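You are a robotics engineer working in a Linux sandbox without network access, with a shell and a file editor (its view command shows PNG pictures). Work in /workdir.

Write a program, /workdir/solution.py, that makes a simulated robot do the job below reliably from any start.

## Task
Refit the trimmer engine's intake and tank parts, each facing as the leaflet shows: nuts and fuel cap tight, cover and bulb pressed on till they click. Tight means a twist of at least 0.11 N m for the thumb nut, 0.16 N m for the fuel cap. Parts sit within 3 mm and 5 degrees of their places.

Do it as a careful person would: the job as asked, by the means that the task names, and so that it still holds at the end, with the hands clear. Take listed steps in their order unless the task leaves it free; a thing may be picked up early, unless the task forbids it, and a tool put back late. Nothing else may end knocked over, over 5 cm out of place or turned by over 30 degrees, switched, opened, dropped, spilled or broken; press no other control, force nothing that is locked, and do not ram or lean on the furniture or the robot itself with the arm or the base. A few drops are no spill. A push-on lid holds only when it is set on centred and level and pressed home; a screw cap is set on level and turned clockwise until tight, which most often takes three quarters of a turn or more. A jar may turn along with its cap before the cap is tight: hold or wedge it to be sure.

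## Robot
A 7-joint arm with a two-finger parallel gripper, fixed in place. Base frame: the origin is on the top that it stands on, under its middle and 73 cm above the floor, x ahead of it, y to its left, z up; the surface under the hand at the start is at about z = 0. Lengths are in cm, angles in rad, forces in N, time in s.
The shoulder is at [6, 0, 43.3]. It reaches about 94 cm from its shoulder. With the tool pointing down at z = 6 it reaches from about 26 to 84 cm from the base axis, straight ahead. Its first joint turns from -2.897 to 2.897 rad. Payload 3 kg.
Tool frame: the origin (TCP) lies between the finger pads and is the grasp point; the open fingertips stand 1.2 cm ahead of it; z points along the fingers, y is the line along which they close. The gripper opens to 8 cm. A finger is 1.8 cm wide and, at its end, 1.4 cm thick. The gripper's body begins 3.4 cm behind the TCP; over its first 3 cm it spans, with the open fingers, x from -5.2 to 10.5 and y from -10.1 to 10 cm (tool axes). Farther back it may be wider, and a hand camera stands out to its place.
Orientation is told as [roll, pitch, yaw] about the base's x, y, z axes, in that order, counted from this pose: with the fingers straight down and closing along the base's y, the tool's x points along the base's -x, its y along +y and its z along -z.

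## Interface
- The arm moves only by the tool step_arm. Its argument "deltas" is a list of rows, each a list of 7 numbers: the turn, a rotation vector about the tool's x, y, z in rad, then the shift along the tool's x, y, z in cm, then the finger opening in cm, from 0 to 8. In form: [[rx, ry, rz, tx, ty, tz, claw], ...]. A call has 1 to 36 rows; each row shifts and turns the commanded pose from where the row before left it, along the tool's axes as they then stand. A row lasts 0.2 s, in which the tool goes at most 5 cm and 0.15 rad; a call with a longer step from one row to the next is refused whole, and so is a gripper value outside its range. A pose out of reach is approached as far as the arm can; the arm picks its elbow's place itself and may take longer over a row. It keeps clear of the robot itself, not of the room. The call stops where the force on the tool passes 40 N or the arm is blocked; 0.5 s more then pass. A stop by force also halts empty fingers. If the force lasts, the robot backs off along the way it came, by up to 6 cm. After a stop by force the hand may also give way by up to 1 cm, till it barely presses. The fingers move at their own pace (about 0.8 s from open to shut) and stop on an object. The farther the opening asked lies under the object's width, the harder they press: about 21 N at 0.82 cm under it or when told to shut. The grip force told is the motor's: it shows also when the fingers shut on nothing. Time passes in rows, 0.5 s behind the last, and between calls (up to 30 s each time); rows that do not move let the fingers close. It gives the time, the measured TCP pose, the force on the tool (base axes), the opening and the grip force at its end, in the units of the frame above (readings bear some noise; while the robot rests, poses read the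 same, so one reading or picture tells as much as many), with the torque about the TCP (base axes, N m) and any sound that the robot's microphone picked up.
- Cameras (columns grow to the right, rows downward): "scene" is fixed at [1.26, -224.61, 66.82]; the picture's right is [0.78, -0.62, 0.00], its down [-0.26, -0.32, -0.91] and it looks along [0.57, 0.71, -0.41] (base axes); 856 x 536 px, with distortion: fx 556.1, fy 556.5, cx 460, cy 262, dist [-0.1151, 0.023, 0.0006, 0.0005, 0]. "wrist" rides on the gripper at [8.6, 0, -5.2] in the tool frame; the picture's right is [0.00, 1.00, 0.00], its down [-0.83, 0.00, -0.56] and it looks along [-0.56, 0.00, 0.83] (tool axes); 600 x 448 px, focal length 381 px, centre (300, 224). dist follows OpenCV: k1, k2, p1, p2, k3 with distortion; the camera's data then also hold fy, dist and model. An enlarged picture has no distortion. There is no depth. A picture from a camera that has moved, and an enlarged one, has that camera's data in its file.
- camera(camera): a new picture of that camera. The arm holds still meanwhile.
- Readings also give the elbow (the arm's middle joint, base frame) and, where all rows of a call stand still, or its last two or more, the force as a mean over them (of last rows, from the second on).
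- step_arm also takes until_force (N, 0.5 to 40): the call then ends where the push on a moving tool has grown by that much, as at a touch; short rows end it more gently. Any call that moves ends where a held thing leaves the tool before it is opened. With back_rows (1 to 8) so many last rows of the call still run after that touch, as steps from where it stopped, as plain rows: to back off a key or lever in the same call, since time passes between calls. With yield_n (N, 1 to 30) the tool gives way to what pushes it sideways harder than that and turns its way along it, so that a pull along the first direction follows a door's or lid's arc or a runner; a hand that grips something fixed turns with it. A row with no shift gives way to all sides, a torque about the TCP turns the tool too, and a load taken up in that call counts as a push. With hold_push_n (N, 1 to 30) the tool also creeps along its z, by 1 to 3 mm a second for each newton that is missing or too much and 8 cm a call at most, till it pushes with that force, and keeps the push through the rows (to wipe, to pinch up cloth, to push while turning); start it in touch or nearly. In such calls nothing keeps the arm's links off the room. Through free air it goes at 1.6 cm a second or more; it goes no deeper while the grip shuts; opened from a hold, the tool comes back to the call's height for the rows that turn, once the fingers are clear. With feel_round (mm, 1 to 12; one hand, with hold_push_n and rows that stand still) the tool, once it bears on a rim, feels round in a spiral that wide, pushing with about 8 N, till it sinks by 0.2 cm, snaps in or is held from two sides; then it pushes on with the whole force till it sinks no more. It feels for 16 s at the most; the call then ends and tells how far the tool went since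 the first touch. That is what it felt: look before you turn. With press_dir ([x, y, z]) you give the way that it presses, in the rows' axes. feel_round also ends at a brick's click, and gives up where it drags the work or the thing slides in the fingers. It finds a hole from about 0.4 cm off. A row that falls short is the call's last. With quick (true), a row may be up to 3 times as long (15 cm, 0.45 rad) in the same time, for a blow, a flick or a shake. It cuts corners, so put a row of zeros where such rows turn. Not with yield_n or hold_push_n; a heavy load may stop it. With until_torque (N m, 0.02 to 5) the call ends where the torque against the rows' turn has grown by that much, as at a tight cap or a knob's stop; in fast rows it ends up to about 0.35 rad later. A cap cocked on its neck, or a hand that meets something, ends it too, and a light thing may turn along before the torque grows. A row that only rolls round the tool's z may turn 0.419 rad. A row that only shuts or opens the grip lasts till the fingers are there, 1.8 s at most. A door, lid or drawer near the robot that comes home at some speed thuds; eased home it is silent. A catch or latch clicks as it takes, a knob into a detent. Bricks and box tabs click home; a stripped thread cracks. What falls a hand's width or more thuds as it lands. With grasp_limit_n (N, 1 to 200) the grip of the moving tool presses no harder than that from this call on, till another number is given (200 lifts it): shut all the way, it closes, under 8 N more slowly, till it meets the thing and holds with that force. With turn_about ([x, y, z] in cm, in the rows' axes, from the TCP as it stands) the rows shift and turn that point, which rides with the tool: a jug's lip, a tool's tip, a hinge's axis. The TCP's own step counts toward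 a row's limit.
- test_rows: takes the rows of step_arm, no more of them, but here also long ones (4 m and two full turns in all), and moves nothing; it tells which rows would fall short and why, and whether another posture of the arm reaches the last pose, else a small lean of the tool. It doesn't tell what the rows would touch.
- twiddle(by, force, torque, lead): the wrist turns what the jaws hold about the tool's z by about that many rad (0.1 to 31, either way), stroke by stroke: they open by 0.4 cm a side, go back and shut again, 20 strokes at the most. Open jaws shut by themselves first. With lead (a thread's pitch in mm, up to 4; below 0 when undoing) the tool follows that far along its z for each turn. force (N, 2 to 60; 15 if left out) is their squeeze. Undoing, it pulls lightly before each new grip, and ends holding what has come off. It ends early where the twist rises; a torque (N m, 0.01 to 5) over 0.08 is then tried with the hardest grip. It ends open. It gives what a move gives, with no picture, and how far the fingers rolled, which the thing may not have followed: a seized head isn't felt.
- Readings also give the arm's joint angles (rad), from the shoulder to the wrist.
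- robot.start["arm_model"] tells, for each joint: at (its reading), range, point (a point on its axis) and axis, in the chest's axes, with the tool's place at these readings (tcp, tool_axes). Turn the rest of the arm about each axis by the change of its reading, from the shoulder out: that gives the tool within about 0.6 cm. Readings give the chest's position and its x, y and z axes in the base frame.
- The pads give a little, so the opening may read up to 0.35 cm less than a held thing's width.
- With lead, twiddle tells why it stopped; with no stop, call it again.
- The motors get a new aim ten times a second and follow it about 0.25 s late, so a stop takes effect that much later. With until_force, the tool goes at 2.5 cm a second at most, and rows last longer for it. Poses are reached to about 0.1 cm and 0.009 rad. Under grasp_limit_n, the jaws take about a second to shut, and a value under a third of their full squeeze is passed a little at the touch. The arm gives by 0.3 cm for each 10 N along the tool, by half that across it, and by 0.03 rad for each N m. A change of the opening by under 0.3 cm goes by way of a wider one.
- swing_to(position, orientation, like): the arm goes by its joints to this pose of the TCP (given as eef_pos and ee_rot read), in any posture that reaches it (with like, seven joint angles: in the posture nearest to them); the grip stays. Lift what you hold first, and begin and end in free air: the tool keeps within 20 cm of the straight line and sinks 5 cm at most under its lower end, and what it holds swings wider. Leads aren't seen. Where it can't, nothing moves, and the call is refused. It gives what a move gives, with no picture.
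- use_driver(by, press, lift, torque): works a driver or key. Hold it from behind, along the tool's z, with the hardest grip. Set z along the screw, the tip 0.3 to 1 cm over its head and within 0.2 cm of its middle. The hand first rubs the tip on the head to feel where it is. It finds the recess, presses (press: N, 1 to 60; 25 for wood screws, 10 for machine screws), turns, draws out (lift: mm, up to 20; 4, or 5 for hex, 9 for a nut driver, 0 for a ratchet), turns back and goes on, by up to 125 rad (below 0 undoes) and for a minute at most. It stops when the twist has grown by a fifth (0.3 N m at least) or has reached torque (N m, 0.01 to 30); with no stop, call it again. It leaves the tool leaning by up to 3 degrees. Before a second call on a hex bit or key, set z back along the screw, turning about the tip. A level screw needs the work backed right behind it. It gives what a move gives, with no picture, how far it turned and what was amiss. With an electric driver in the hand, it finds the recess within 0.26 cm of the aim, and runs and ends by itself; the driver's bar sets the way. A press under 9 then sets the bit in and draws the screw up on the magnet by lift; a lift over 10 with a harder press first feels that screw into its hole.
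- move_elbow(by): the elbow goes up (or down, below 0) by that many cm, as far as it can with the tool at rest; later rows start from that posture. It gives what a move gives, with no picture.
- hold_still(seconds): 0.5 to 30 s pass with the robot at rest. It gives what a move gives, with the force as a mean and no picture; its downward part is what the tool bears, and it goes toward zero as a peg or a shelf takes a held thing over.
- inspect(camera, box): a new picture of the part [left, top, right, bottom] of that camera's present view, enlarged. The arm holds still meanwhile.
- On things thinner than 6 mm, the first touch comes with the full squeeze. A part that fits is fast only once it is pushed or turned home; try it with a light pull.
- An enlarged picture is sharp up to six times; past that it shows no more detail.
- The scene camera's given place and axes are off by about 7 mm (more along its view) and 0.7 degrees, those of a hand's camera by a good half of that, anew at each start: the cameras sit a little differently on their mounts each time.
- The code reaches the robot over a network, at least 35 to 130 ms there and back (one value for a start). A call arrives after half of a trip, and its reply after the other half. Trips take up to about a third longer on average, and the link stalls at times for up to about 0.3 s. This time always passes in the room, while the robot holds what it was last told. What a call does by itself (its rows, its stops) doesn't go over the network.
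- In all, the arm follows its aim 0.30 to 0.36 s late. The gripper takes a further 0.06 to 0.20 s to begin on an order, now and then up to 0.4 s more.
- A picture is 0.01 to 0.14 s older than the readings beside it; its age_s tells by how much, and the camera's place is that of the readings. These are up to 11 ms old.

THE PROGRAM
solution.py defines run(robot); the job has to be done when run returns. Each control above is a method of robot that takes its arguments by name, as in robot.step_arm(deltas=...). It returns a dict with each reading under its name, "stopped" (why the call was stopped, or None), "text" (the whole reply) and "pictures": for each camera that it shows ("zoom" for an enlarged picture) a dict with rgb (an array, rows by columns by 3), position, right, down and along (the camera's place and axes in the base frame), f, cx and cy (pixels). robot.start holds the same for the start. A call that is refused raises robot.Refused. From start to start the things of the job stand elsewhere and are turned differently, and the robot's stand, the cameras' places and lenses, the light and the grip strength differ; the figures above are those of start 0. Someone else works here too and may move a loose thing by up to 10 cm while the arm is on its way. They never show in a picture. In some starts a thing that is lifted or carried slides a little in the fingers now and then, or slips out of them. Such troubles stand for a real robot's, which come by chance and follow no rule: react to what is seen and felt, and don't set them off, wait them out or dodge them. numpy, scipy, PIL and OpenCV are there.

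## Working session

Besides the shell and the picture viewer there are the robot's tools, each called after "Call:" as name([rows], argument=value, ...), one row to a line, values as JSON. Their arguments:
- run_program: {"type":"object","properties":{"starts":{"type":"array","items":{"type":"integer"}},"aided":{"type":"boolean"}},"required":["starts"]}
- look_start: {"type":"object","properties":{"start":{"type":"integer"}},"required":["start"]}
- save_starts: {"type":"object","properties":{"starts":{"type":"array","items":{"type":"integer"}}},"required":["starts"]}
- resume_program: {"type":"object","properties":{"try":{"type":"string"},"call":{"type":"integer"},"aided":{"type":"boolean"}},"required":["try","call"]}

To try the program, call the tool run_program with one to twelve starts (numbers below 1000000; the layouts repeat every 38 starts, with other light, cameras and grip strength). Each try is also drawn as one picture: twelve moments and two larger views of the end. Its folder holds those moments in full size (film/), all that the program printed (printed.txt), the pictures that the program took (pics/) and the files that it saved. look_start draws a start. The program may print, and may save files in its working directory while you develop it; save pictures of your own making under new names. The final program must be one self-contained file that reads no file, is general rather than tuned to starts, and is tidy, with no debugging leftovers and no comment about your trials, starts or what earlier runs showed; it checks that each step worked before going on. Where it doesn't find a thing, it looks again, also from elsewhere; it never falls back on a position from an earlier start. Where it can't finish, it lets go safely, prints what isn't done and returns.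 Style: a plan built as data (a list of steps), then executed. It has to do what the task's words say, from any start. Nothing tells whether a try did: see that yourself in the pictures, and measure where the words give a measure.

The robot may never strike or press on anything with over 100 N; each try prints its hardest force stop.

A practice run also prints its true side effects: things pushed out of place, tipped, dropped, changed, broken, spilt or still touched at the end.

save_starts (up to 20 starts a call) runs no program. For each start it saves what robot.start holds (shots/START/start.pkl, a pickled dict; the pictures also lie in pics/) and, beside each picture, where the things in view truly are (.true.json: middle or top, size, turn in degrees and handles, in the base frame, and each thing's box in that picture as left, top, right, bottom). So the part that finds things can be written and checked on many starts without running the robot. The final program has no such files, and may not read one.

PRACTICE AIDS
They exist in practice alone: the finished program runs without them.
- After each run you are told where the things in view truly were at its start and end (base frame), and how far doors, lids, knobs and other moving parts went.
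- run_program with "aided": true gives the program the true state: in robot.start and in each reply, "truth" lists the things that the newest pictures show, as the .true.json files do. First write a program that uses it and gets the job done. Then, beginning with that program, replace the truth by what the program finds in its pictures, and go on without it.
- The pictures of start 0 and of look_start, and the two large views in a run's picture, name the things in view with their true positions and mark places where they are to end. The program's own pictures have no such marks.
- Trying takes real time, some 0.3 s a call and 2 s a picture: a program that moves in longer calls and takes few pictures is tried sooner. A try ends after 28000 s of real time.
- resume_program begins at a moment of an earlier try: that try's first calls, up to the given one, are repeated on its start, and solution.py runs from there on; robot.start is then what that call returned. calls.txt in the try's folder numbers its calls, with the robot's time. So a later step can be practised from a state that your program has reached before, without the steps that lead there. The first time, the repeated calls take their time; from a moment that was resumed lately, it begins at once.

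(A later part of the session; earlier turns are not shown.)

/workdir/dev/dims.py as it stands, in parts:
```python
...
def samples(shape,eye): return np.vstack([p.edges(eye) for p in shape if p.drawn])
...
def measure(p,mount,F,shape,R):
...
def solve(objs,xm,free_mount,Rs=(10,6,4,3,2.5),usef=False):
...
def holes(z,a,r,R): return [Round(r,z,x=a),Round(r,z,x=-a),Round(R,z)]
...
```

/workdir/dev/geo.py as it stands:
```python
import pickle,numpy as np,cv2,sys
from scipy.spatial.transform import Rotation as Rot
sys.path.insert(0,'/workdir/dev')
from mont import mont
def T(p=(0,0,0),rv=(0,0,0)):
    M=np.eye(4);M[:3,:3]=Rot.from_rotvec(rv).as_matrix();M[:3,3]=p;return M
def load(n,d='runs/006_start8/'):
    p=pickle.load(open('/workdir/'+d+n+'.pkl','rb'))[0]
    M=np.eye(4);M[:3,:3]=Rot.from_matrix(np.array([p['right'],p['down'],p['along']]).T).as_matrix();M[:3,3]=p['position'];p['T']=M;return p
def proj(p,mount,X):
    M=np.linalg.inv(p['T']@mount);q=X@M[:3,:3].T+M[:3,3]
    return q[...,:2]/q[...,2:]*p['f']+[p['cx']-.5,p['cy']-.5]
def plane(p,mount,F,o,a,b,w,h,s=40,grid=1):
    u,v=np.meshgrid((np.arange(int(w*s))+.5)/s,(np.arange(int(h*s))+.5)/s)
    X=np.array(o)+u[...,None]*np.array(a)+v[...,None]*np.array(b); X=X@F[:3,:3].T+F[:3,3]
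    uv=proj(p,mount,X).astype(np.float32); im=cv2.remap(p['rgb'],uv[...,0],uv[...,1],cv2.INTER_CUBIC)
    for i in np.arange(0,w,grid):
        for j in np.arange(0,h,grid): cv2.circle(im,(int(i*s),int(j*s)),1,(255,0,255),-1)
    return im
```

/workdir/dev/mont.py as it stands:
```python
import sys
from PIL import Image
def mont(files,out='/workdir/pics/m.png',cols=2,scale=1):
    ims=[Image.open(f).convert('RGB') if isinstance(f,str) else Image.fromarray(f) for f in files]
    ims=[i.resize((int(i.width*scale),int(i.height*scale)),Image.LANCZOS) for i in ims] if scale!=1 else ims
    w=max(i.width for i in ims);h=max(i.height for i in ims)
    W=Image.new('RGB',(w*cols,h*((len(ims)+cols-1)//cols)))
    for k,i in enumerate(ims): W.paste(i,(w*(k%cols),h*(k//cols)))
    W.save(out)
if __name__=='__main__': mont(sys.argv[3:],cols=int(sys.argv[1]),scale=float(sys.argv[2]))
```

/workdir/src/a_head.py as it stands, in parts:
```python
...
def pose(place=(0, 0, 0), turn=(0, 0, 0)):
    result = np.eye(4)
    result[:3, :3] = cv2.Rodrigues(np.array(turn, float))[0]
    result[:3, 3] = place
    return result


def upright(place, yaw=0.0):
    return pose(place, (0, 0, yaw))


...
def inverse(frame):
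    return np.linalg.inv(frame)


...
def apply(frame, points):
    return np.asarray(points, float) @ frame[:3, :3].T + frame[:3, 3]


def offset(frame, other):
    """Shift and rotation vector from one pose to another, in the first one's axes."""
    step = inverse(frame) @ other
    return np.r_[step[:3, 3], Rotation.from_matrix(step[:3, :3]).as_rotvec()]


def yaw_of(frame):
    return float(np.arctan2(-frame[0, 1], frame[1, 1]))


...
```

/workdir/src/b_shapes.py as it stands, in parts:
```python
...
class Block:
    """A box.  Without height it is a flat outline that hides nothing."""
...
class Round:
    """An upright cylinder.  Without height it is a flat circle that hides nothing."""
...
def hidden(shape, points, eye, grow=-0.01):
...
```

```bash
cd /workdir; cat > dev/dims2.py <<'E'
from dims import *
x=np.load('/workdir/dev/x8b.npy')
sh=[Block(5.6,3.2,0),Round(.66,0),Round(.228,6.7,0,x=2),Round(.228,6.7,0,x=-2),Round(1.6,.24,x=-2.8,y=-14.3),Round(1.24,.24,x=-2.8,y=-14.3),Round(1.19,-.96,-1.54,3.6,-14.3)]
V=[load(f'e{i}_{k}') for i in range(9) for k in('stud','tank')]
O=[pickle.load(open(f'/workdir/runs/006_start8/e{i}.pkl','rb'))[1] for i in range(9)]
F=upright([46.048,20.113,10.862],np.radians(45.46))
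M=[measure(p,T(x[:3],x[3:6]),F,sh,3.5) for p in V]
def r1(i,Tc,F):
    p=dict(V[i]);p['T']=Tc; eye,vis,q,n,w=M[i]
    return (((proj(p,np.eye(4),apply(F,samples(sh,eye)[:,:3]))-q)*n).sum(1)*w)[vis]
m=T(x[:3],x[3:6])
for i in range(9):
    r=least_squares(lambda d:np.concatenate([r1(j,V[j]['T']@m,F@T(d[:3],d[3:])) for j in(2*i,2*i+1)]),np.zeros(6),loss='cauchy',f_scale=.5)
    R=Rot.from_euler('xyz',O[i]['ee_rot']).as_matrix()@np.diag([-1,1,-1.])
    print(i,r.x.round(4),np.median(abs(r.fun)).round(2),(V[2*i]['position']-V[2*i+1]['position']).round(2),(V[2*i]['position']-R@[8.62,0,-5.15]-O[i]['eef_pos']).round(2),O[i]['joint angles'])
def go(name,fn,n):
    r=least_squares(lambda d:np.concatenate([r1(j,fn(j,d[4:]),F@upright(d[:3],d[3])) for j in range(18) if j not in (4,5)]),np.zeros(4+n),loss='cauchy',f_scale=.5)
    print(name,r.x.round(4),np.median(abs(r.fun)).round(3),r.cost)
go('mount',lambda j,d:V[j]['T']@m@T(d[:3],d[3:6]),6)
def b(j,d):
    A=V[j]['T']@m@T(d[:3],d[3:6]); A[:3,:3]=T(rv=d[6:9])[:3,:3]@A[:3,:3]; return A
go('mount+baserot',b,9)
go('mount+tilt',lambda j,d:F@T(rv=[d[6],d[7],0])@inverse(F)@V[j]['T']@m@T(d[:3],d[3:6]),8)
E
cd dev; python3 dims2.py
```

```text
0 [-0.0104 -0.0176 -0.0977 -0.0069  0.0017  0.0014] 0.34 [ 0.    0.   -0.01] [-0.04 -0.13 -0.01] [0.227, -0.112, 0.127, 2.353, 0.333, 1.056, 0.949]
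1 [ 0.0217 -0.0251 -0.0438 -0.002   0.0049  0.0002] 0.32 [0. 0. 0.] [-0.07 -0.13 -0.05] [0.333, -0.463, 0.168, 2.779, 0.101, 0.824, 0.415]
2 [ 0.0399  0.0141 -0.0645 -0.0032  0.0041 -0.0013] 0.4 [0.   0.   0.01] [-0.09 -0.11 -0.08] [-0.539, -0.855, 0.871, 3.03, 1.11, 0.838, -1.304]
3 [ 0.0127 -0.0101  0.059   0.008   0.0029  0.0001] 0.38 [0. 0. 0.] [-0.05 -0.1  -0.02] [-1.819, -0.812, 1.96, 1.597, 0.386, 1.791, -0.651]
4 [ 0.0024 -0.0089 -0.006  -0.0003  0.0017  0.    ] 0.42 [0. 0. 0.] [-0.04 -0.11 -0.05] [-0.974, -0.354, 1.154, 2.419, 0.25, 0.955, -1.47]
5 [ 0.0204  0.0112  0.0337  0.0026 -0.004  -0.0008] 0.43 [0. 0. 0.] [-0.03 -0.13 -0.01] [-0.89, 0.756, 0.97, 1.761, -0.333, 1.223, -2.051]
6 [-0.0075  0.0043 -0.1099 -0.0154  0.002   0.0017] 0.45 [0. 0. 0.] [-0.05 -0.09 -0.01] [-0.761, -0.408, 1.337, 2.416, -0.276, 0.815, -1.503]
7 [ 0.0461 -0.0293  0.0431  0.0023 -0.0026  0.0011] 0.32 [ 0.   -0.01  0.  ] [ 0.01 -0.08 -0.01] [-0.714, 0.595, 1.124, 1.88, -0.62, 1.11, -2.368]
8 [-0.0158 -0.012   0.0542  0.0002 -0.0003  0.0016] 0.31 [0. 0. 0.] [-0.07 -0.12 -0.02] [-1.274, 0.485, 1.656, 2.34, -0.731, 0.698, -2.777]
mount [ 0.0018 -0.0055  0.0073  0.0006 -0.0208 -0.0097  0.0133 -0.0002  0.0006
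  0.0001] 0.499 381.17171285465645
mount+baserot [ 0.0479 -0.0012  0.0009 -0.0048  0.0582 -0.0331  0.0161 -0.0008 -0.0017
  0.006   0.0003 -0.0003  0.0008] 0.482 373.99778142604384
mount+tilt [ 0.0045 -0.0051  0.0094  0.0002 -0.0072  0.0027  0.0121  0.0001  0.0003
  0.0007 -0.0003 -0.0013] 0.502 379.8258906225375
```

View /workdir/pics/m.png

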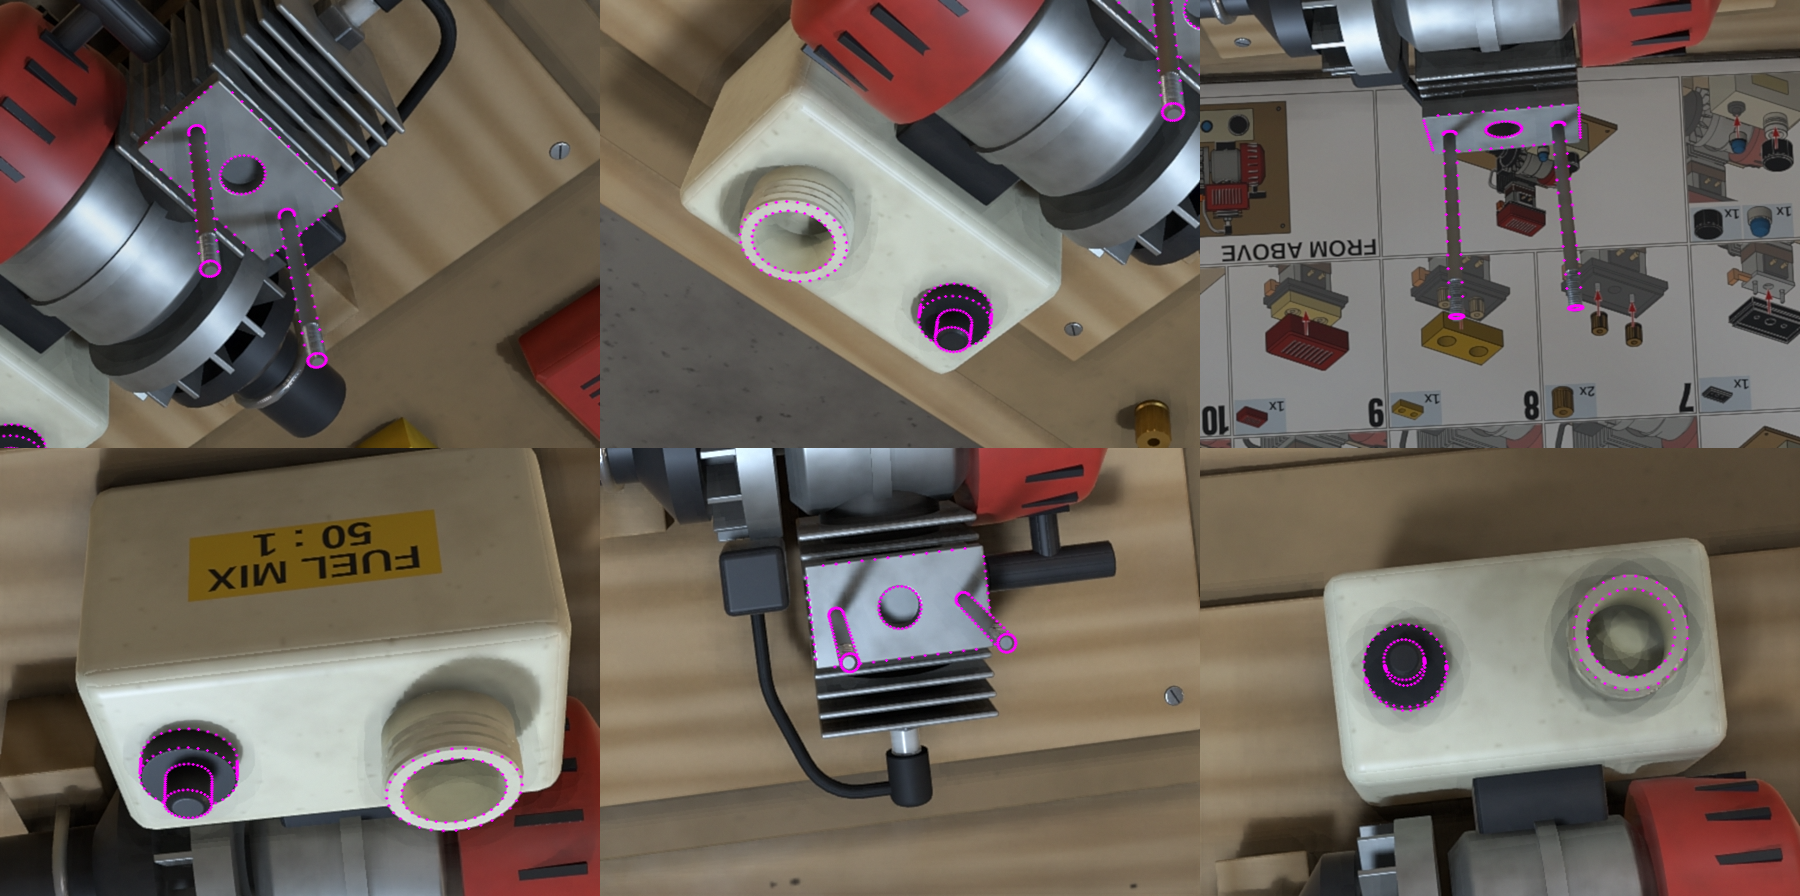

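```bash
cd /workdir; cat > dev/dims3.py <<'E'
from dims import *
x=np.load('/workdir/dev/x8b.npy'); Y=np.radians(45.2)
def O(n,s,p,f,**d): return dict(n=n,V=[load(f'{s}{i}_{n}') for i in range(3)],pose=[p[0]-.03,p[1]-.03,p[2],Y],f=f,d=d)
plate=lambda l,w,h,a,r,R:[Block(l,w,h,0)]+holes(h,a,r,R)
objs=[O('gasket','l',(38,-15,3),plate,l=5.6,w=3.2,h=.2,a=2,r=.32,R=.65),
O('spacer','l',(37.5,0,1.2),plate,l=5.6,w=3.2,h=1.6,a=2,r=.32,R=.65),
O('carb','l',(29.2-.18,-7.95+.18,1.2),lambda l,w,h,a,r,R,pl,pw,pt,pb:plate(l,w,h,a,r,R)+[Block(pl,pw,pt,pb)],l=5.4,w=3.2,h=2.8,a=2,r=.32,R=.65,pl=3.4,pw=3.8,pt=2.55,pb=.25),
O('choke','l',(44.2-.99,-8.8-.99,3),plate,l=5.6,w=3.4,h=.5,a=2,r=.32,R=.65),
O('box','l',(25.5,4.2,1.2),lambda l,w,h,a,r,R,l2,w2,h2,l3,w3:[Block(l,w,h,0),Block(l2,w2,h2),Block(l3,w3,h2)]+holes(h,a,r,R),l=8.8,w=5.4,h=.6,a=2,r=.32,R=.65,l2=8.1,w2=4.7,h2=1.4,l3=7.8,w3=4.4),
O('filter','r',(68.9,30.8,1.2),lambda l,w,h,a,r:[Block(l,w,h,0)]+holes(h,a,r,0)[:2],l=7.5,w=4.1,h=2,a=2,r=.98),
O('strainer','r',(83.4,30.4,1.2),lambda R,h,hb,r,ri:[Round(R,h,hb),Round(r,hb,0),Round(ri,h)],R=1.52,h=2.5,hb=1.7,r=1.12,ri=.97),
O('nut','r',(73.2,20.2,1.2),lambda R,h,ri:[Round(R,h,0),Round(ri,h)],R=.75,h=1.8,ri=.27),
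O('cover','r',(61.5,38.9,1.2),lambda l,w,h,sl,sw,sp:[Block(l,w,h,0)]+[Block(sl,sw,h,x=sp*i) for i in range(-4,5)],l=8.8,w=5.4,h=2.8,sl=.28,sw=3.1,sp=.66),
O('cap','r',(77.8,38.2,1.2),lambda R,h:[Round(R,h,0)],R=2.1,h=2.75),
O('bulb','r',(71.1,44.9,1.2),lambda R,h,r:[Round(R,h,0),Round(r,h+.7,h)],R=1.17,h=1.1,r=.95)]
ims=[]
for o in objs:
    _,im=solve([o],x,False,Rs=(9,6,4,3,2.5)); ims+=im
mont([ims[i] for i in (1,6,7,8,9,10,12,13,14,15,18,21,24,25,27,28,30,31)],cols=4,scale=.75)
E
cd dev; python3 dims3.py | sed 's/mount.*\] \[/ [/'
```

```text
 [0.26, 0.25, 0.29]
gasket [ 38.046 -15.092   3.028] 45.49 {'l': 5.591, 'w': 3.189, 'h': -0.0, 'a': 2.0, 'r': 0.32, 'R': 0.65}
 [1.18, 0.7, 0.26]
spacer [37.36  -0.116  1.157] 45.64 {'l': 5.54, 'w': 3.166, 'h': 1.546, 'a': 1.998, 'r': 0.318, 'R': 0.655}
 [0.81, 0.52, 0.44]
carb [28.947 -7.981  0.941] 45.58 {'l': 5.373, 'w': 3.168, 'h': 2.955, 'a': 2.001, 'r': 0.321, 'R': 0.656, 'pl': 3.736, 'pw': 3.895, 'pt': 2.733, 'pb': 0.408}
 [0.52, 0.47, 0.47]
choke [43.185 -9.891  2.935] 45.69 {'l': 5.605, 'w': 3.375, 'h': 0.441, 'a': 1.996, 'r': 0.318, 'R': 0.654}
 [0.49, 0.56, 0.73]
box [25.359  4.082  0.972] 45.54 {'l': 8.778, 'w': 5.319, 'h': 0.929, 'a': 1.99, 'r': 0.279, 'R': 0.633, 'l2': 8.36, 'w2': 4.739, 'h2': 1.532, 'l3': 7.985, 'w3': 4.45}
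 [0.45, 1.74, 0.28]
filter [68.924 30.664  1.118] 45.55 {'l': 7.472, 'w': 4.063, 'h': 1.958, 'a': 2.0, 'r': 0.984}
 [0.76, 0.24, 1.01]
strainer [83.383 30.376  1.147] 45.17 {'R': 1.56, 'h': 2.475, 'hb': 1.633, 'r': 1.106, 'ri': 1.043}
 [0.21, 0.26, 1.25]
nut [73.219 20.059  1.123] 45.16 {'R': 0.739, 'h': 1.86, 'ri': 0.285}
 [0.28, 0.23, 0.25]
cover [61.611 38.924  0.892] 45.54 {'l': 8.956, 'w': 5.378, 'h': 3.05, 'sl': 0.38, 'sw': 2.546, 'sp': 0.673}
 [1.14, 0.93, 0.38]
cap [77.743 38.185  1.095] 45.46 {'R': 2.136, 'h': 2.663}
 [0.75, 0.64, 0.46]
bulb [70.95  44.846  1.07 ] 45.26 {'R': 1.204, 'h': 1.224, 'r': 0.999}
```

View /workdir/pics/m.png

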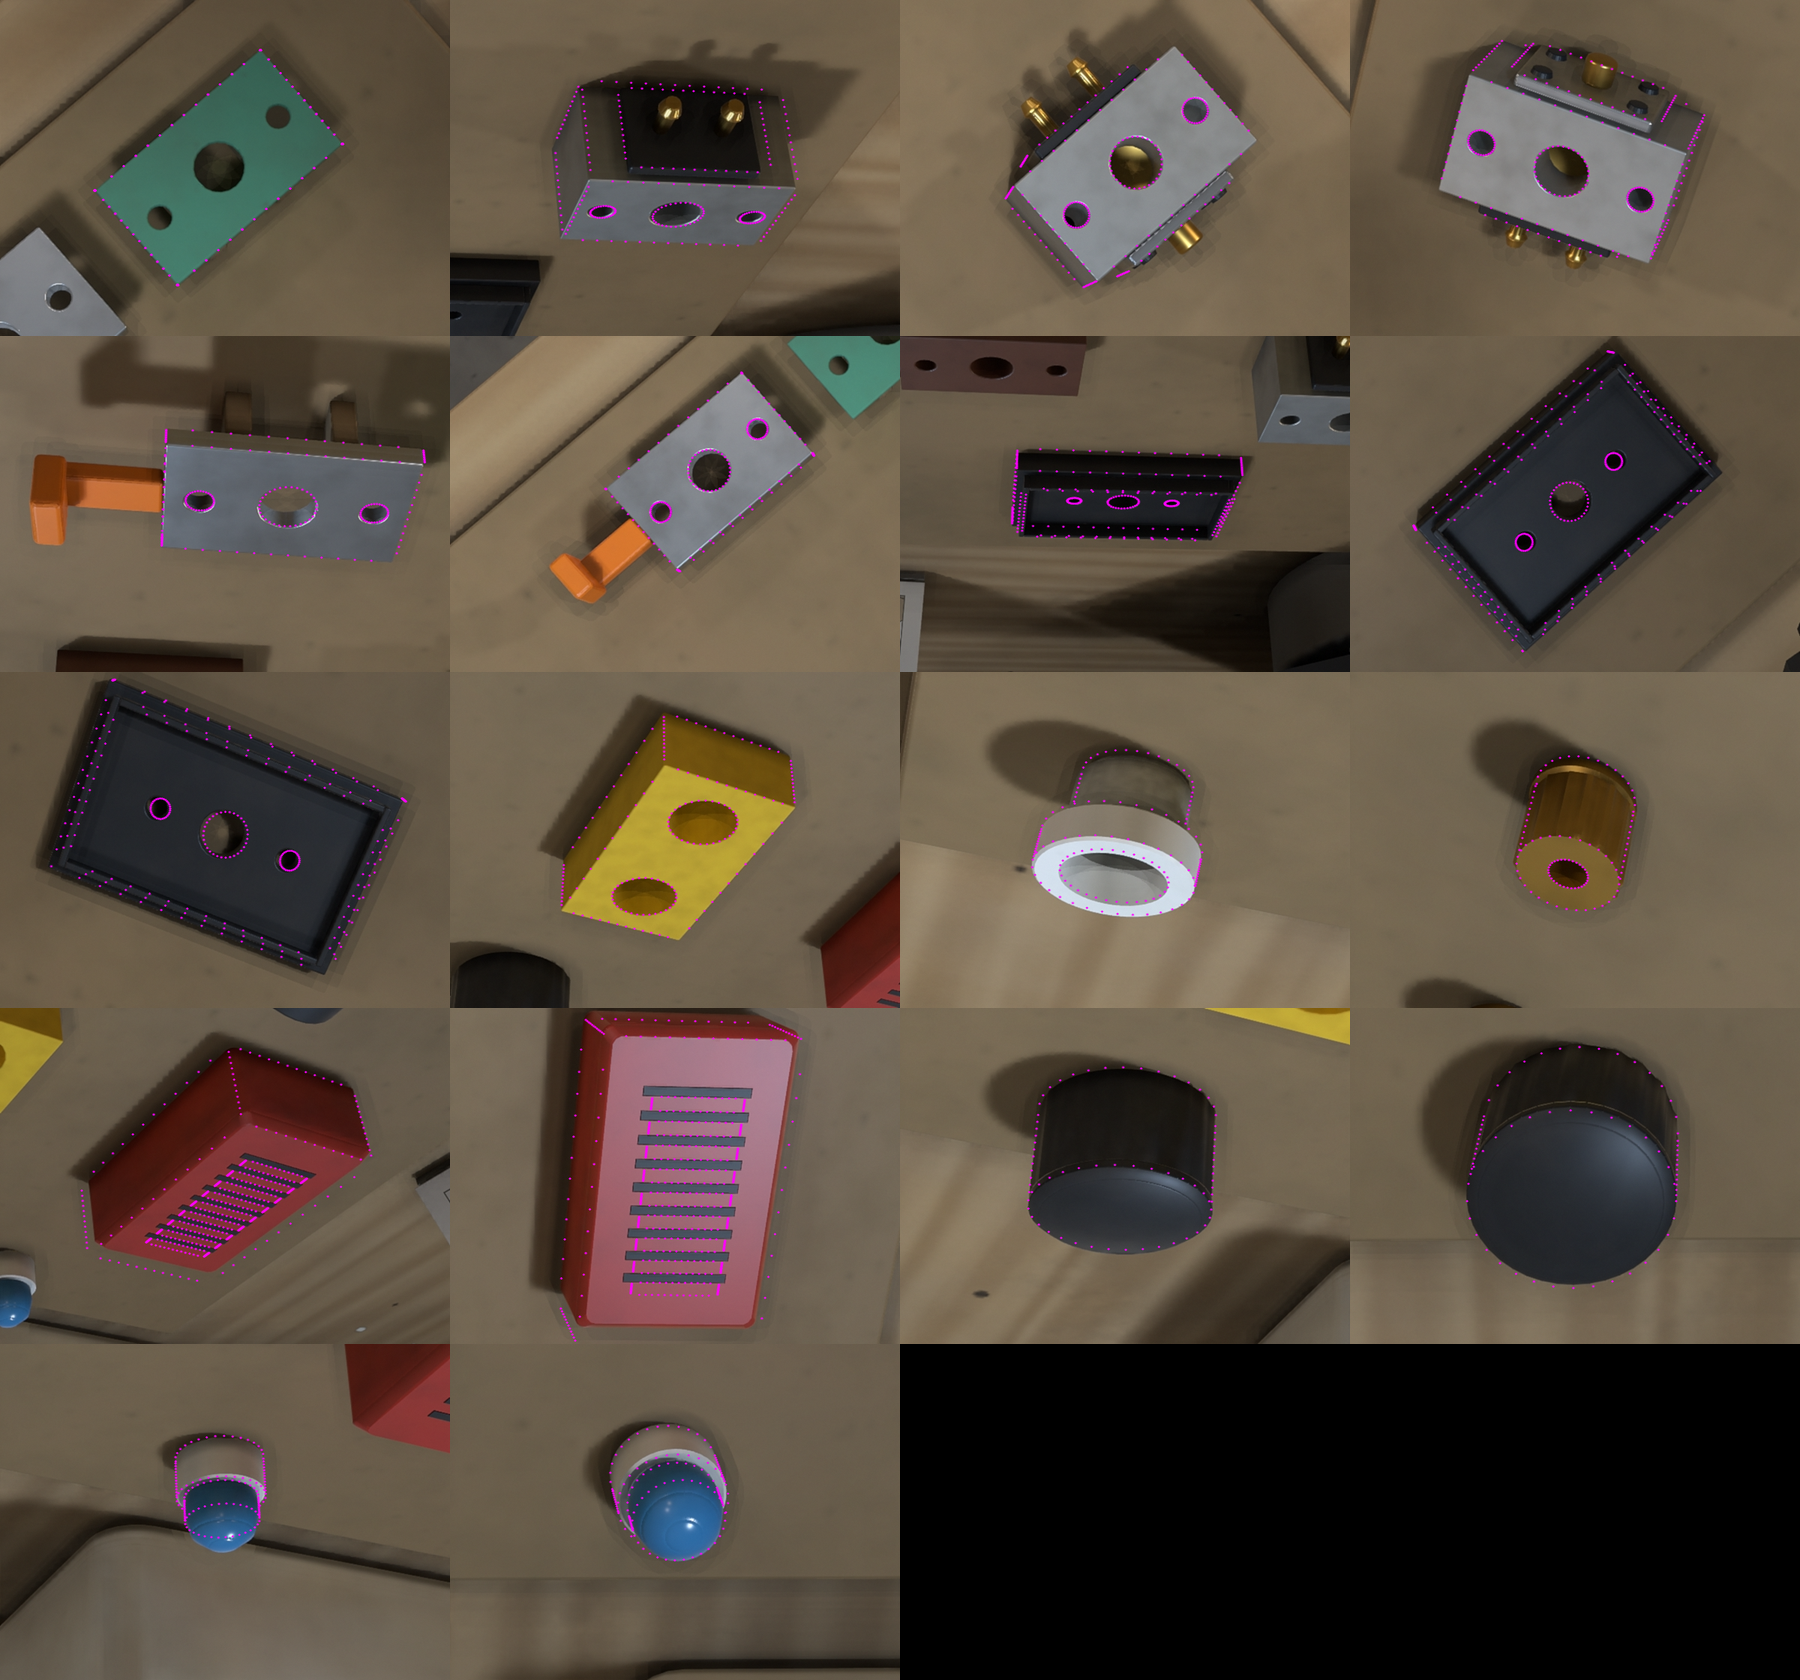

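```bash
cd /workdir; cat > dev/dims4.py <<'E'
from dims import *
x=np.load('/workdir/dev/x8.npy'); Y=np.radians(45.0)
def O(n,s,p,f,**d): return dict(n=n,V=[load(f'{s}{i}_{n}') for i in range(3)],pose=[p[0]-.03,p[1]-.06,p[2]-.05,Y],f=f,d=d)
plate=lambda l,w,h,a,r,R:[Block(l,w,h,0)]+holes(h,a,r,R)
sh=[Block(5.6,3.2,0),Round(.66,0),Round(.228,6.7,0,x=2),Round(.228,6.7,0,x=-2),Round(1.6,.24,x=-2.8,y=-14.3),Round(1.24,.24,x=-2.8,y=-14.3),Round(1.19,-.96,-1.54,3.6,-14.3)]
E=dict(n='engine',V=[load(f'e{i}_{k}') for i in range(9) for k in('stud','tank')],pose=[46.09,20.12,10.86,np.pi/4],f=lambda:sh,d={})
objs=[E,O('gasket','l',(38,-15,3),lambda h:plate(5.6,3.2,h,2,.32,.65),h=.15),
O('spacer','l',(37.5,0,1.2),lambda:[Block(5.6,3.2,1.6)]+holes(1.6,2,.32,.65)),
O('carb','l',(29.2-.18,-7.95+.18,1.2),lambda:[Block(5.4,3.2,2.8)]+holes(2.8,2,.32,.65)),
O('choke','l',(44.2-.99,-8.8-.99,3),lambda h:plate(5.6,3.4,h,2,.32,.65),h=.45),
O('filter','r',(68.9,30.8,1.2),lambda:[Block(7.48,4.08,2)]+holes(2,2,.98,0)[:2]),
O('nut','r',(73.2,20.2,1.2),lambda:[Round(.74,1.8),Round(.28,1.8)])]
x,_=solve(objs,x,True,Rs=(9,6,4,3,3)); np.save('/workdir/dev/x8c.npy',x)
solve(objs,x,True,Rs=(9,6,4,3,3),usef=True)
E
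cd dev; python3 dims4.py
```

```text
mount [ 0.0067  0.0678 -0.3018 -0.      0.0004 -0.0027  0.    ] [0.49, 0.26, 0.49, 0.49, 0.75, 0.76, 0.75, 0.95, 0.5, 0.5, 0.75, 0.26, 1.0, 0.49, 0.5, 0.75, 1.25, 0.5, 1.24, 0.48, 0.49, 0.77, 0.74, 0.48, 1.26, 0.76, 0.5, 0.26, 0.26, 0.25, 0.26, 1.03, 0.72, 0.26, 0.73, 0.75]
engine [46.085 20.16  10.884] 44.97 {}
gasket [ 37.947 -15.129   3.028] 45.08 {'h': 0.035}
spacer [37.389 -0.132  1.092] 45.13 {}
carb [28.905 -7.93   1.094] 45.02 {}
choke [43.115 -9.973  2.959] 45.16 {'h': 0.434}
filter [68.87 30.66  1.08] 45.02 {}
nut [73.104 20.032  1.141] 53.79 {}
mount [ 3.700e-03  2.240e-02 -5.837e-01 -1.100e-03  3.000e-04 -3.900e-03
  8.500e-03] [0.49, 0.29, 0.49, 0.5, 0.71, 0.71, 0.6, 0.73, 0.5, 0.47, 0.8, 0.31, 0.82, 0.53, 0.49, 0.78, 1.23, 0.54, 0.73, 0.3, 0.4, 1.0, 0.65, 0.47, 1.28, 0.68, 0.45, 0.34, 0.29, 0.45, 0.25, 1.72, 0.27, 0.32, 0.66, 1.46]
engine [46.08  20.154 10.867] 45.04 {}
gasket [ 37.961 -15.122   3.026] 45.12 {'h': -0.005}
spacer [37.383 -0.132  1.088] 45.24 {}
carb [28.914 -7.94   1.083] 45.12 {}
choke [43.132 -9.967  2.924] 45.25 {'h': 0.439}
filter [68.883 30.668  1.066] 45.1 {}
nut [73.124 20.01   1.135] 41.59 {}
```

```bash
cd /workdir; cat > src/d_view.py <<'E'
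# ---------------------------------------------------------------- pictures

STEP = 0.5          # pixels between the samples taken across an edge
CLEAR_EDGE = 5.0    # contrast per pixel from which on an edge counts in full


class View:
    """A picture of the hand camera.  `mount` is the correction to the camera's told pose."""

    def __init__(self, picture, mount):
        self.rgb = np.ascontiguousarray(picture["rgb"][..., :3]).astype(np.float32)
        self.tones = 16 * np.sqrt(cv2.GaussianBlur(self.rgb, (0, 0), 0.9) + 6)
        self.told = pose(picture["position"])
        axes = np.column_stack([picture[name] for name in ("right", "down", "along")])
        self.told[:3, :3] = Rotation.from_matrix(axes).as_matrix()
        self.mount = mount
        self.focal = float(picture["f"])
        self.centre = np.array([picture["cx"], picture["cy"]]) - 0.5
        self.blockers = []

    @property
    def camera(self):
        return self.told @ self.mount

    def pixels(self, points):
        local = apply(inverse(self.camera), points)
        return self.focal * local[..., :2] / np.maximum(local[..., 2:], 1e-3) + self.centre

    def on_level(self, pixels, height):
        """The points at a height that these pixels show."""
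        pixels = np.atleast_2d(pixels)
        rays = np.c_[(pixels - self.centre) / self.focal, np.ones(len(pixels))] @ self.camera[:3, :3].T
        eye = self.camera[:3, 3]
        return eye + rays * (height - eye[2]) / np.minimum(rays[:, 2:], -1e-3)

    def scale(self, point):
        """Pixels to the cm at a point."""
        return self.focal / max(apply(inverse(self.camera), point)[2], 1.0)

    def shows(self, points, margin=3):
        pixels = self.pixels(points)
        size = np.array(self.rgb.shape[1::-1])
        clear = ((pixels > margin) & (pixels < size - 1 - margin)).all(1)
        for shape, frame in self.blockers:
            back = inverse(frame)
            clear &= ~hidden(shape, apply(back, points), apply(back, self.camera[:3, 3]))
        return clear


def sample(image, pixels):
    pixels = pixels.astype(np.float32)
    return cv2.remap(image, pixels[..., 0], pixels[..., 1], cv2.INTER_LINEAR, borderMode=cv2.BORDER_REPLICATE)


class Trace:
    """The contrast across a shape's visible edges, and how these edges move with its pose."""

    def __init__(self, view, shape, frame, reach):
        to_camera = inverse(view.camera) @ frame
        eye = inverse(to_camera)[:3, 3]
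        edges = np.vstack([piece.edges(eye) for piece in shape if piece.drawn])
        edges = edges[~hidden(shape, edges[:, :3], eye) & view.shows(apply(frame, edges[:, :3]))]
        self.count = len(edges)
        if not self.count:
            return
        points = edges[:, :3]
        self.pixels = view.pixels(apply(frame, points))
        along = view.pixels(apply(frame, points + 0.01 * edges[:, 3:])) - self.pixels
        along /= np.linalg.norm(along, axis=1, keepdims=True) + 1e-12
        across = np.c_[-along[:, 1], along[:, 0]]
        self.middle = int(np.ceil(reach / STEP))
        steps = STEP * np.arange(-self.middle - 1, self.middle + 2)
        lines = self.pixels[:, None] + steps[:, None] * across[:, None]
        before, on, after = (sample(view.tones, lines + side * along[:, None]) for side in (-1.5, 0, 1.5))
        mean = (before + on + after) / 3
        rise = np.linalg.norm(mean[:, 2:] - mean[:, :-2], axis=2) / (2 * STEP)
        askew = np.linalg.norm(after - before, axis=2)[:, 1:-1] / 3
        self.contrast = cv2.GaussianBlur(np.maximum(rise - askew, 0), (5, 1), 1.0)
        local = apply(to_camera, points)
        pull = view.focal / local[:, 2:] * np.c_[across, -(across * local[:, :2]).sum(1) / local[:, 2]]
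        own = pull @ to_camera[:3, :3]
        self.by_pose = np.c_[own, np.cross(points, own)]
        self.by_mount = -np.c_[pull, np.cross(local, pull)]

    def nearest(self, spread):
        """For each edge point, the pixels to the likeliest edge in the picture and a weight for it."""
        left, here, right = self.contrast[:, :-2], self.contrast[:, 1:-1], self.contrast[:, 2:]
        away = STEP * (np.arange(1, here.shape[1] + 1) - self.middle)
        peaks = (here >= left) & (here > right) & (here > 0.3 * cv2.dilate(here, np.ones((1, 17))))
        merit = peaks * here / (here + CLEAR_EDGE) / (1 + (away / (2 * spread)) ** 2)
        rows, best = np.arange(self.count), merit.argmax(1)
        left, here, right = left[rows, best], here[rows, best], right[rows, best]
        misses = away[best] + STEP * np.clip((right - left) / np.maximum(4 * here - 2 * left - 2 * right, 1e-6), -1, 1)
        strength = np.clip((here - 1) / (CLEAR_EDGE - 1), 0, 1) * (merit[rows, best] > 0)
        return misses, strength / (1 + (misses / spread) ** 2) ** 2


E
cat > dev/cal1.py <<'E'
import sys; sys.path.insert(0,'/workdir/dev')
from geo import load
import pickle
for f in ('a_head','b_shapes','d_view'): exec(open(f'/workdir/src/{f}.py').read())
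np.set_printoptions(suppress=True,linewidth=160)
def holes(z,a=2,r=.32,R=.65): return [Round(r,z,x=a),Round(r,z,x=-a),Round(R,z)]
x=np.load('/workdir/dev/x8.npy'); Y=np.pi/4
def mk():
  mount=pose(x[:3],x[3:6])
  def O(n,s,p,sh): return [n,[View(load(f'{s}{i}_{n}'),mount) for i in range(3)],sh,upright([p[0]-.03,p[1]-.08,p[2]-.05],Y)]
  sh=[Block(5.6,3.2,0),Round(.66,0),Round(.228,6.7,0,x=2),Round(.228,6.7,0,x=-2),Round(1.6,.24,x=-2.8,y=-14.3),Round(1.24,.24,x=-2.8,y=-14.3),Round(1.19,-.96,-1.54,3.6,-14.3)]
  return mount,[['engine',[View(load(f'e{i}_{k}'),mount) for i in range(9) for k in('stud','tank')],sh,upright([46.09,20.12,10.86],Y)],
  O('gasket','l',(38,-15,3),[Block(5.6,3.2,.15,0)]+holes(.15)),
  O('spacer','l',(37.5,0,1.2),[Block(5.6,3.2,1.6)]+holes(1.6)),
  O('carb','l',(29.2-.18,-7.95+.18,1.2),[Block(5.4,3.2,2.8)]+holes(2.8)),
  O('choke','l',(44.2-.99,-8.8-.99,3),[Block(5.6,3.4,.4,0)]+holes(.4)),
  O('filter','r',(68.9,30.8,1.2),[Block(7.48,4.08,2)]+holes(2,2,.98,0)[:2]),
  O('nut','r',(73.2,20.2,1.2),[Round(.74,1.8),Round(.28,1.8)])]
def cal(mount,objs,usef=False):
    fs=1
    for sp in (8,8,5,5,3,3,2,2,2,1.5,1.5,1.5,1.5,1.5,1.5,1.5,1.5):
        n=7+4*len(objs);H=np.eye(n)*1e-1;g=np.zeros(n);med=[]
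        if not usef:H[6,6]=1e18
        for k,(nm,V,sh,F) in enumerate(objs):
            for v in V:
                t=Trace(v,sh,F,3*sp+2);m,w=t.nearest(sp);J=np.zeros((t.count,n));J[:,:6]=t.by_mount;J[:,7+4*k:11+4*k]=t.by_pose[:,[0,1,2,5]]
                nn=-t.by_mount[:,:2]/np.linalg.norm(t.by_mount[:,:2],axis=1)[:,None]; J[:,6]=((t.pixels-v.centre)*nn).sum(1)
                H+=J.T@(J*w[:,None]);g+=J.T@(w*m)
                A=t.by_mount[:,:3]; med.append((nm,np.linalg.solve(A.T@(A*w[:,None]),A.T@(w*m)).round(3),w.mean().round(2)))
        d=np.linalg.solve(H,g);mount[:]=mount@pose(d[:3],d[3:6]);fs*=1+d[6]
        for k,o in enumerate(objs):
            o[3]=o[3]@upright(d[7+4*k:10+4*k],d[10+4*k])
            for v in o[1]: v.focal*=1+d[6]
    print('mount',offset(np.eye(4),mount).round(4),fs,np.sqrt(np.diag(np.linalg.inv(H)))[:7].round(4),np.mean([m[2] for m in med]))
    for o in objs: print(o[0],o[3][:3,3].round(3),np.degrees(yaw_of(o[3])).round(2))
    return med
if __name__=='__main__':
  m,o=mk();cal(m,o[:1])
  m,o=mk();cal(m,o,True)
  m,o=mk();med=cal(m,o)
  for q in med: print(*q)
E
cd dev; time python3 cal1.py
```

```text
mount [-0.2213 -0.0414 -0.2768 -0.0027  0.0063 -0.0079] 0.9999999999999778 [0.0094 0.0086 0.0049 0.0002 0.0003 0.0004 0.    ] 0.6755555555555556
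engine [46.061 20.123 10.861] 45.35
mount [-0.1021  0.0099 -0.3216 -0.0014  0.0031 -0.0055] 1.000722225763858 [0.0075 0.0057 0.03   0.0002 0.0002 0.0003 0.0009] 0.6644444444444444
engine [46.073 20.141 10.866] 45.16
gasket [ 37.989 -15.121   2.888] 45.19
spacer [37.387 -0.114  1.084] 45.28
carb [28.918 -7.957  1.08 ] 45.25
choke [43.149 -9.945  2.965] 45.28
filter [68.896 30.662  1.061] 45.19
nut [73.145 20.032  1.146] 45.0
mount [-0.1044  0.0097 -0.2963 -0.0014  0.0032 -0.0055] 1.0000000000000537 [0.0075 0.0056 0.0043 0.0001 0.0002 0.0003 0.    ] 0.6649999999999999
engine [46.073 20.14  10.867] 45.17
gasket [ 37.989 -15.121   2.89 ] 45.2
spacer [37.387 -0.114  1.084] 45.28
carb [28.918 -7.957  1.08 ] 45.25
choke [43.149 -9.945  2.967] 45.28
filter [68.896 30.662  1.061] 45.19
nut [73.145 20.034  1.147] 45.0
engine [ 0.001 -0.016  0.08 ] 0.72
engine [ 0.002 -0.002  0.014] 0.75
engine [ 0.002 -0.     0.   ] 0.76
engine [-0.002 -0.001  0.021] 0.68
engine [-0.009  0.015 -0.004] 0.63
engine [ 0.028  0.008 -0.195] 0.54
engine [-0.016 -0.003 -0.01 ] 0.74
engine [-0.014 -0.004  0.008] 0.66
engine [-0.003 -0.002 -0.037] 0.72
engine [ 0.007  0.014 -0.046] 0.74
engine [ 0.009 -0.022 -0.056] 0.59
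engine [ 0.005 -0.004 -0.043] 0.76
engine [-0.007  0.012  0.019] 0.73
engine [-0.005  0.009  0.029] 0.58
engine [0.005 0.02  0.067] 0.67
engine [ 0.005  0.038 -0.082] 0.46
engine [-0.011 -0.025  0.007] 0.57
engine [-0.013 -0.006 -0.   ] 0.63
gasket [-0.025  0.058 -0.251] 0.35
gasket [ 0.007  0.031 -0.09 ] 0.69
gasket [ 0.004 -0.003  0.005] 0.6
spacer [ 0.043  0.004 -0.116] 0.61
spacer [-0.001 -0.002 -0.021] 0.76
spacer [ 0.    -0.013 -0.265] 0.61
carb [0.01  0.002 0.019] 0.55
carb [-0.019  0.008 -0.096] 0.76
carb [ 0.027 -0.    -0.106] 0.81
choke [ 0.013  0.009 -0.035] 0.65
choke [ 0.008  0.019 -0.069] 0.69
choke [ 0.011 -0.006 -0.019] 0.81
filter [ 0.    -0.008  0.023] 0.9
filter [0.011 0.04  0.066] 0.36
filter [-0.015  0.008  0.03 ] 0.82
nut [ 0.018  0.006 -0.031] 0.84
nut [-0.04  -0.014  0.083] 0.81
nut [-0.051  0.01   0.054] 0.39
real	0m3.558s
user	0m3.272s
sys	0m0.425s
```

```bash
cd /workdir; cat > dev/cal2.py <<'E'
from cal1 import *
import cal1
from scipy.optimize import least_squares
N=[f'e{i}' for i in range(9)]+['t0','l0','l1','l2','r0','r1','r2','f8','s0','s3','s5']
P=[];Q=[]
for n in N:
    o=pickle.load(open(f'/workdir/runs/006_start8/{n}.pkl','rb'))[1]; E=pose(o['eef_pos'],Rotation.from_euler('xyz',o['ee_rot']).as_rotvec())@FINGERS_DOWN
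    P.append(E);Q.append(load(n)['T'])
M0=inverse(P[0])@Q[0]
def model(d,E,mode):
    A=E@M0@pose(d[:3],d[3:6])
    if mode==0: return pose(d[6:9])@A
    if mode==1: return pose(d[6:9],d[9:12])@A
    A[:3,:3]=pose(turn=d[9:12])[:3,:3]@A[:3,:3]; return pose(d[6:9])@A
for mode in range(3):
    r=least_squares(lambda d:np.concatenate([offset(model(d,E,mode),q)*[1,1,1,30,30,30] for E,q in zip(P,Q)]),np.zeros(12))
    print(mode,(M0@pose(r.x[:3],r.x[3:6]))[:3,3].round(3),r.x[6:].round(4),(r.fun.reshape(-1,6).std(0)/[1,1,1,30,30,30]).round(4))
print((M0@pose(r.x[:3],r.x[3:6])).round(4))
m,o=mk()
for ob in o:
    for v in ob[1]: v.told[:3,:3]=pose(turn=-r.x[9:12])[:3,:3]@v.told[:3,:3]; v.told[:3,3]-=r.x[6:9]
    ob[3]=pose(-r.x[6:9])@ob[3]
import copy
m2,o2=copy.deepcopy((m,o)); cal(m2,o2[:1])
med=cal(m,o); print(np.array([q[1] for q in med]).std(0))
E
cd dev; python3 cal2.py
```

```text
0 [ 8.642 -0.005 -5.199] [-0.0467 -0.1068 -0.0786  0.      0.      0.    ] [0.0128 0.0202 0.0178 0.0009 0.001  0.0009]
1 [ 8.641 -0.006 -5.19 ] [-0.0563 -0.1346 -0.0465 -0.0009  0.0003 -0.    ] [0.0135 0.0234 0.0203 0.0006 0.0008 0.0008]
2 [ 8.642 -0.005 -5.199] [-0.0468 -0.1068 -0.0786 -0.0012  0.0006 -0.0008] [0.0128 0.0201 0.0178 0.0005 0.0007 0.0007]
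[[ 0.0001 -0.827  -0.5622  8.642 ]
 [ 1.     -0.0001  0.0003 -0.0053]
 [-0.0003 -0.5622  0.827  -5.1992]
 [ 0.      0.      0.      1.    ]]
mount [-0.1205 -0.0552 -0.2815 -0.0031  0.0032 -0.003 ] 0.9999999999999912 [0.0091 0.0087 0.0049 0.0002 0.0002 0.0004 0.    ] 0.6927777777777779
engine [46.141 20.288 10.942] 45.1
mount [-0.0718 -0.0198 -0.3088 -0.0022  0.0021 -0.0009] 1.000000000000032 [0.0072 0.0055 0.0042 0.0001 0.0002 0.0003 0.    ] 0.6908333333333334
engine [46.149 20.301 10.953] 44.96
gasket [ 38.014 -14.988   2.959] 44.96
spacer [37.463  0.013  1.158] 45.0
carb [28.964 -7.782  1.157] 44.96
choke [43.19  -9.845  3.038] 45.01
filter [68.925 30.796  1.153] 44.98
nut [73.153 20.158  1.195] 45.0
[0.01441257 0.01511438 0.06728952]
```

```bash
cd /workdir; cat >> dev/cal2.py <<'E'
print('readings only')
Mn=M0@pose(r.x[:3],r.x[3:6]); _l=load
def load2(n):
    p=_l(n);o=pickle.load(open(f'/workdir/runs/006_start8/{n}.pkl','rb'))[1]; E=pose(o['eef_pos'],Rotation.from_euler('xyz',o['ee_rot']).as_rotvec())@FINGERS_DOWN@Mn
    p['position']=E[:3,3];p['right'],p['down'],p['along']=E[:3,:3].T;return p
cal1.load=load2
m,o=mk(); med=cal(m,o); print(np.array([q[1] for q in med]).std(0))
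pickle.dump((Mn,r.x[6:12]),open('bias8.pkl','wb'))
from mont import mont
mont([cv2.resize(_l(f'f{c}')['rgb'][320:,:],None,fx=2.5,fy=2.5,interpolation=cv2.INTER_CUBIC) for c in (8,5,1.5,0)],cols=1)
E
cd dev; python3 cal2.py | tail -10
```

```text
readings only
mount [-0.1817 -0.0196 -0.3158 -0.0029  0.005  -0.0015] 1.0000000000000147 [0.0076 0.0055 0.0043 0.0001 0.0002 0.0003 0.    ] 0.6561111111111111
engine [46.158 20.288 11.007] 45.08
gasket [ 38.019 -14.949   2.954] 45.05
spacer [37.444  0.031  1.173] 45.05
carb [28.954 -7.76   1.17 ] 44.94
choke [43.192 -9.79   3.034] 45.04
filter [68.926 30.762  1.194] 45.09
nut [73.171 20.146  1.22 ] 45.0
[0.02318063 0.01491548 0.06658145]
```

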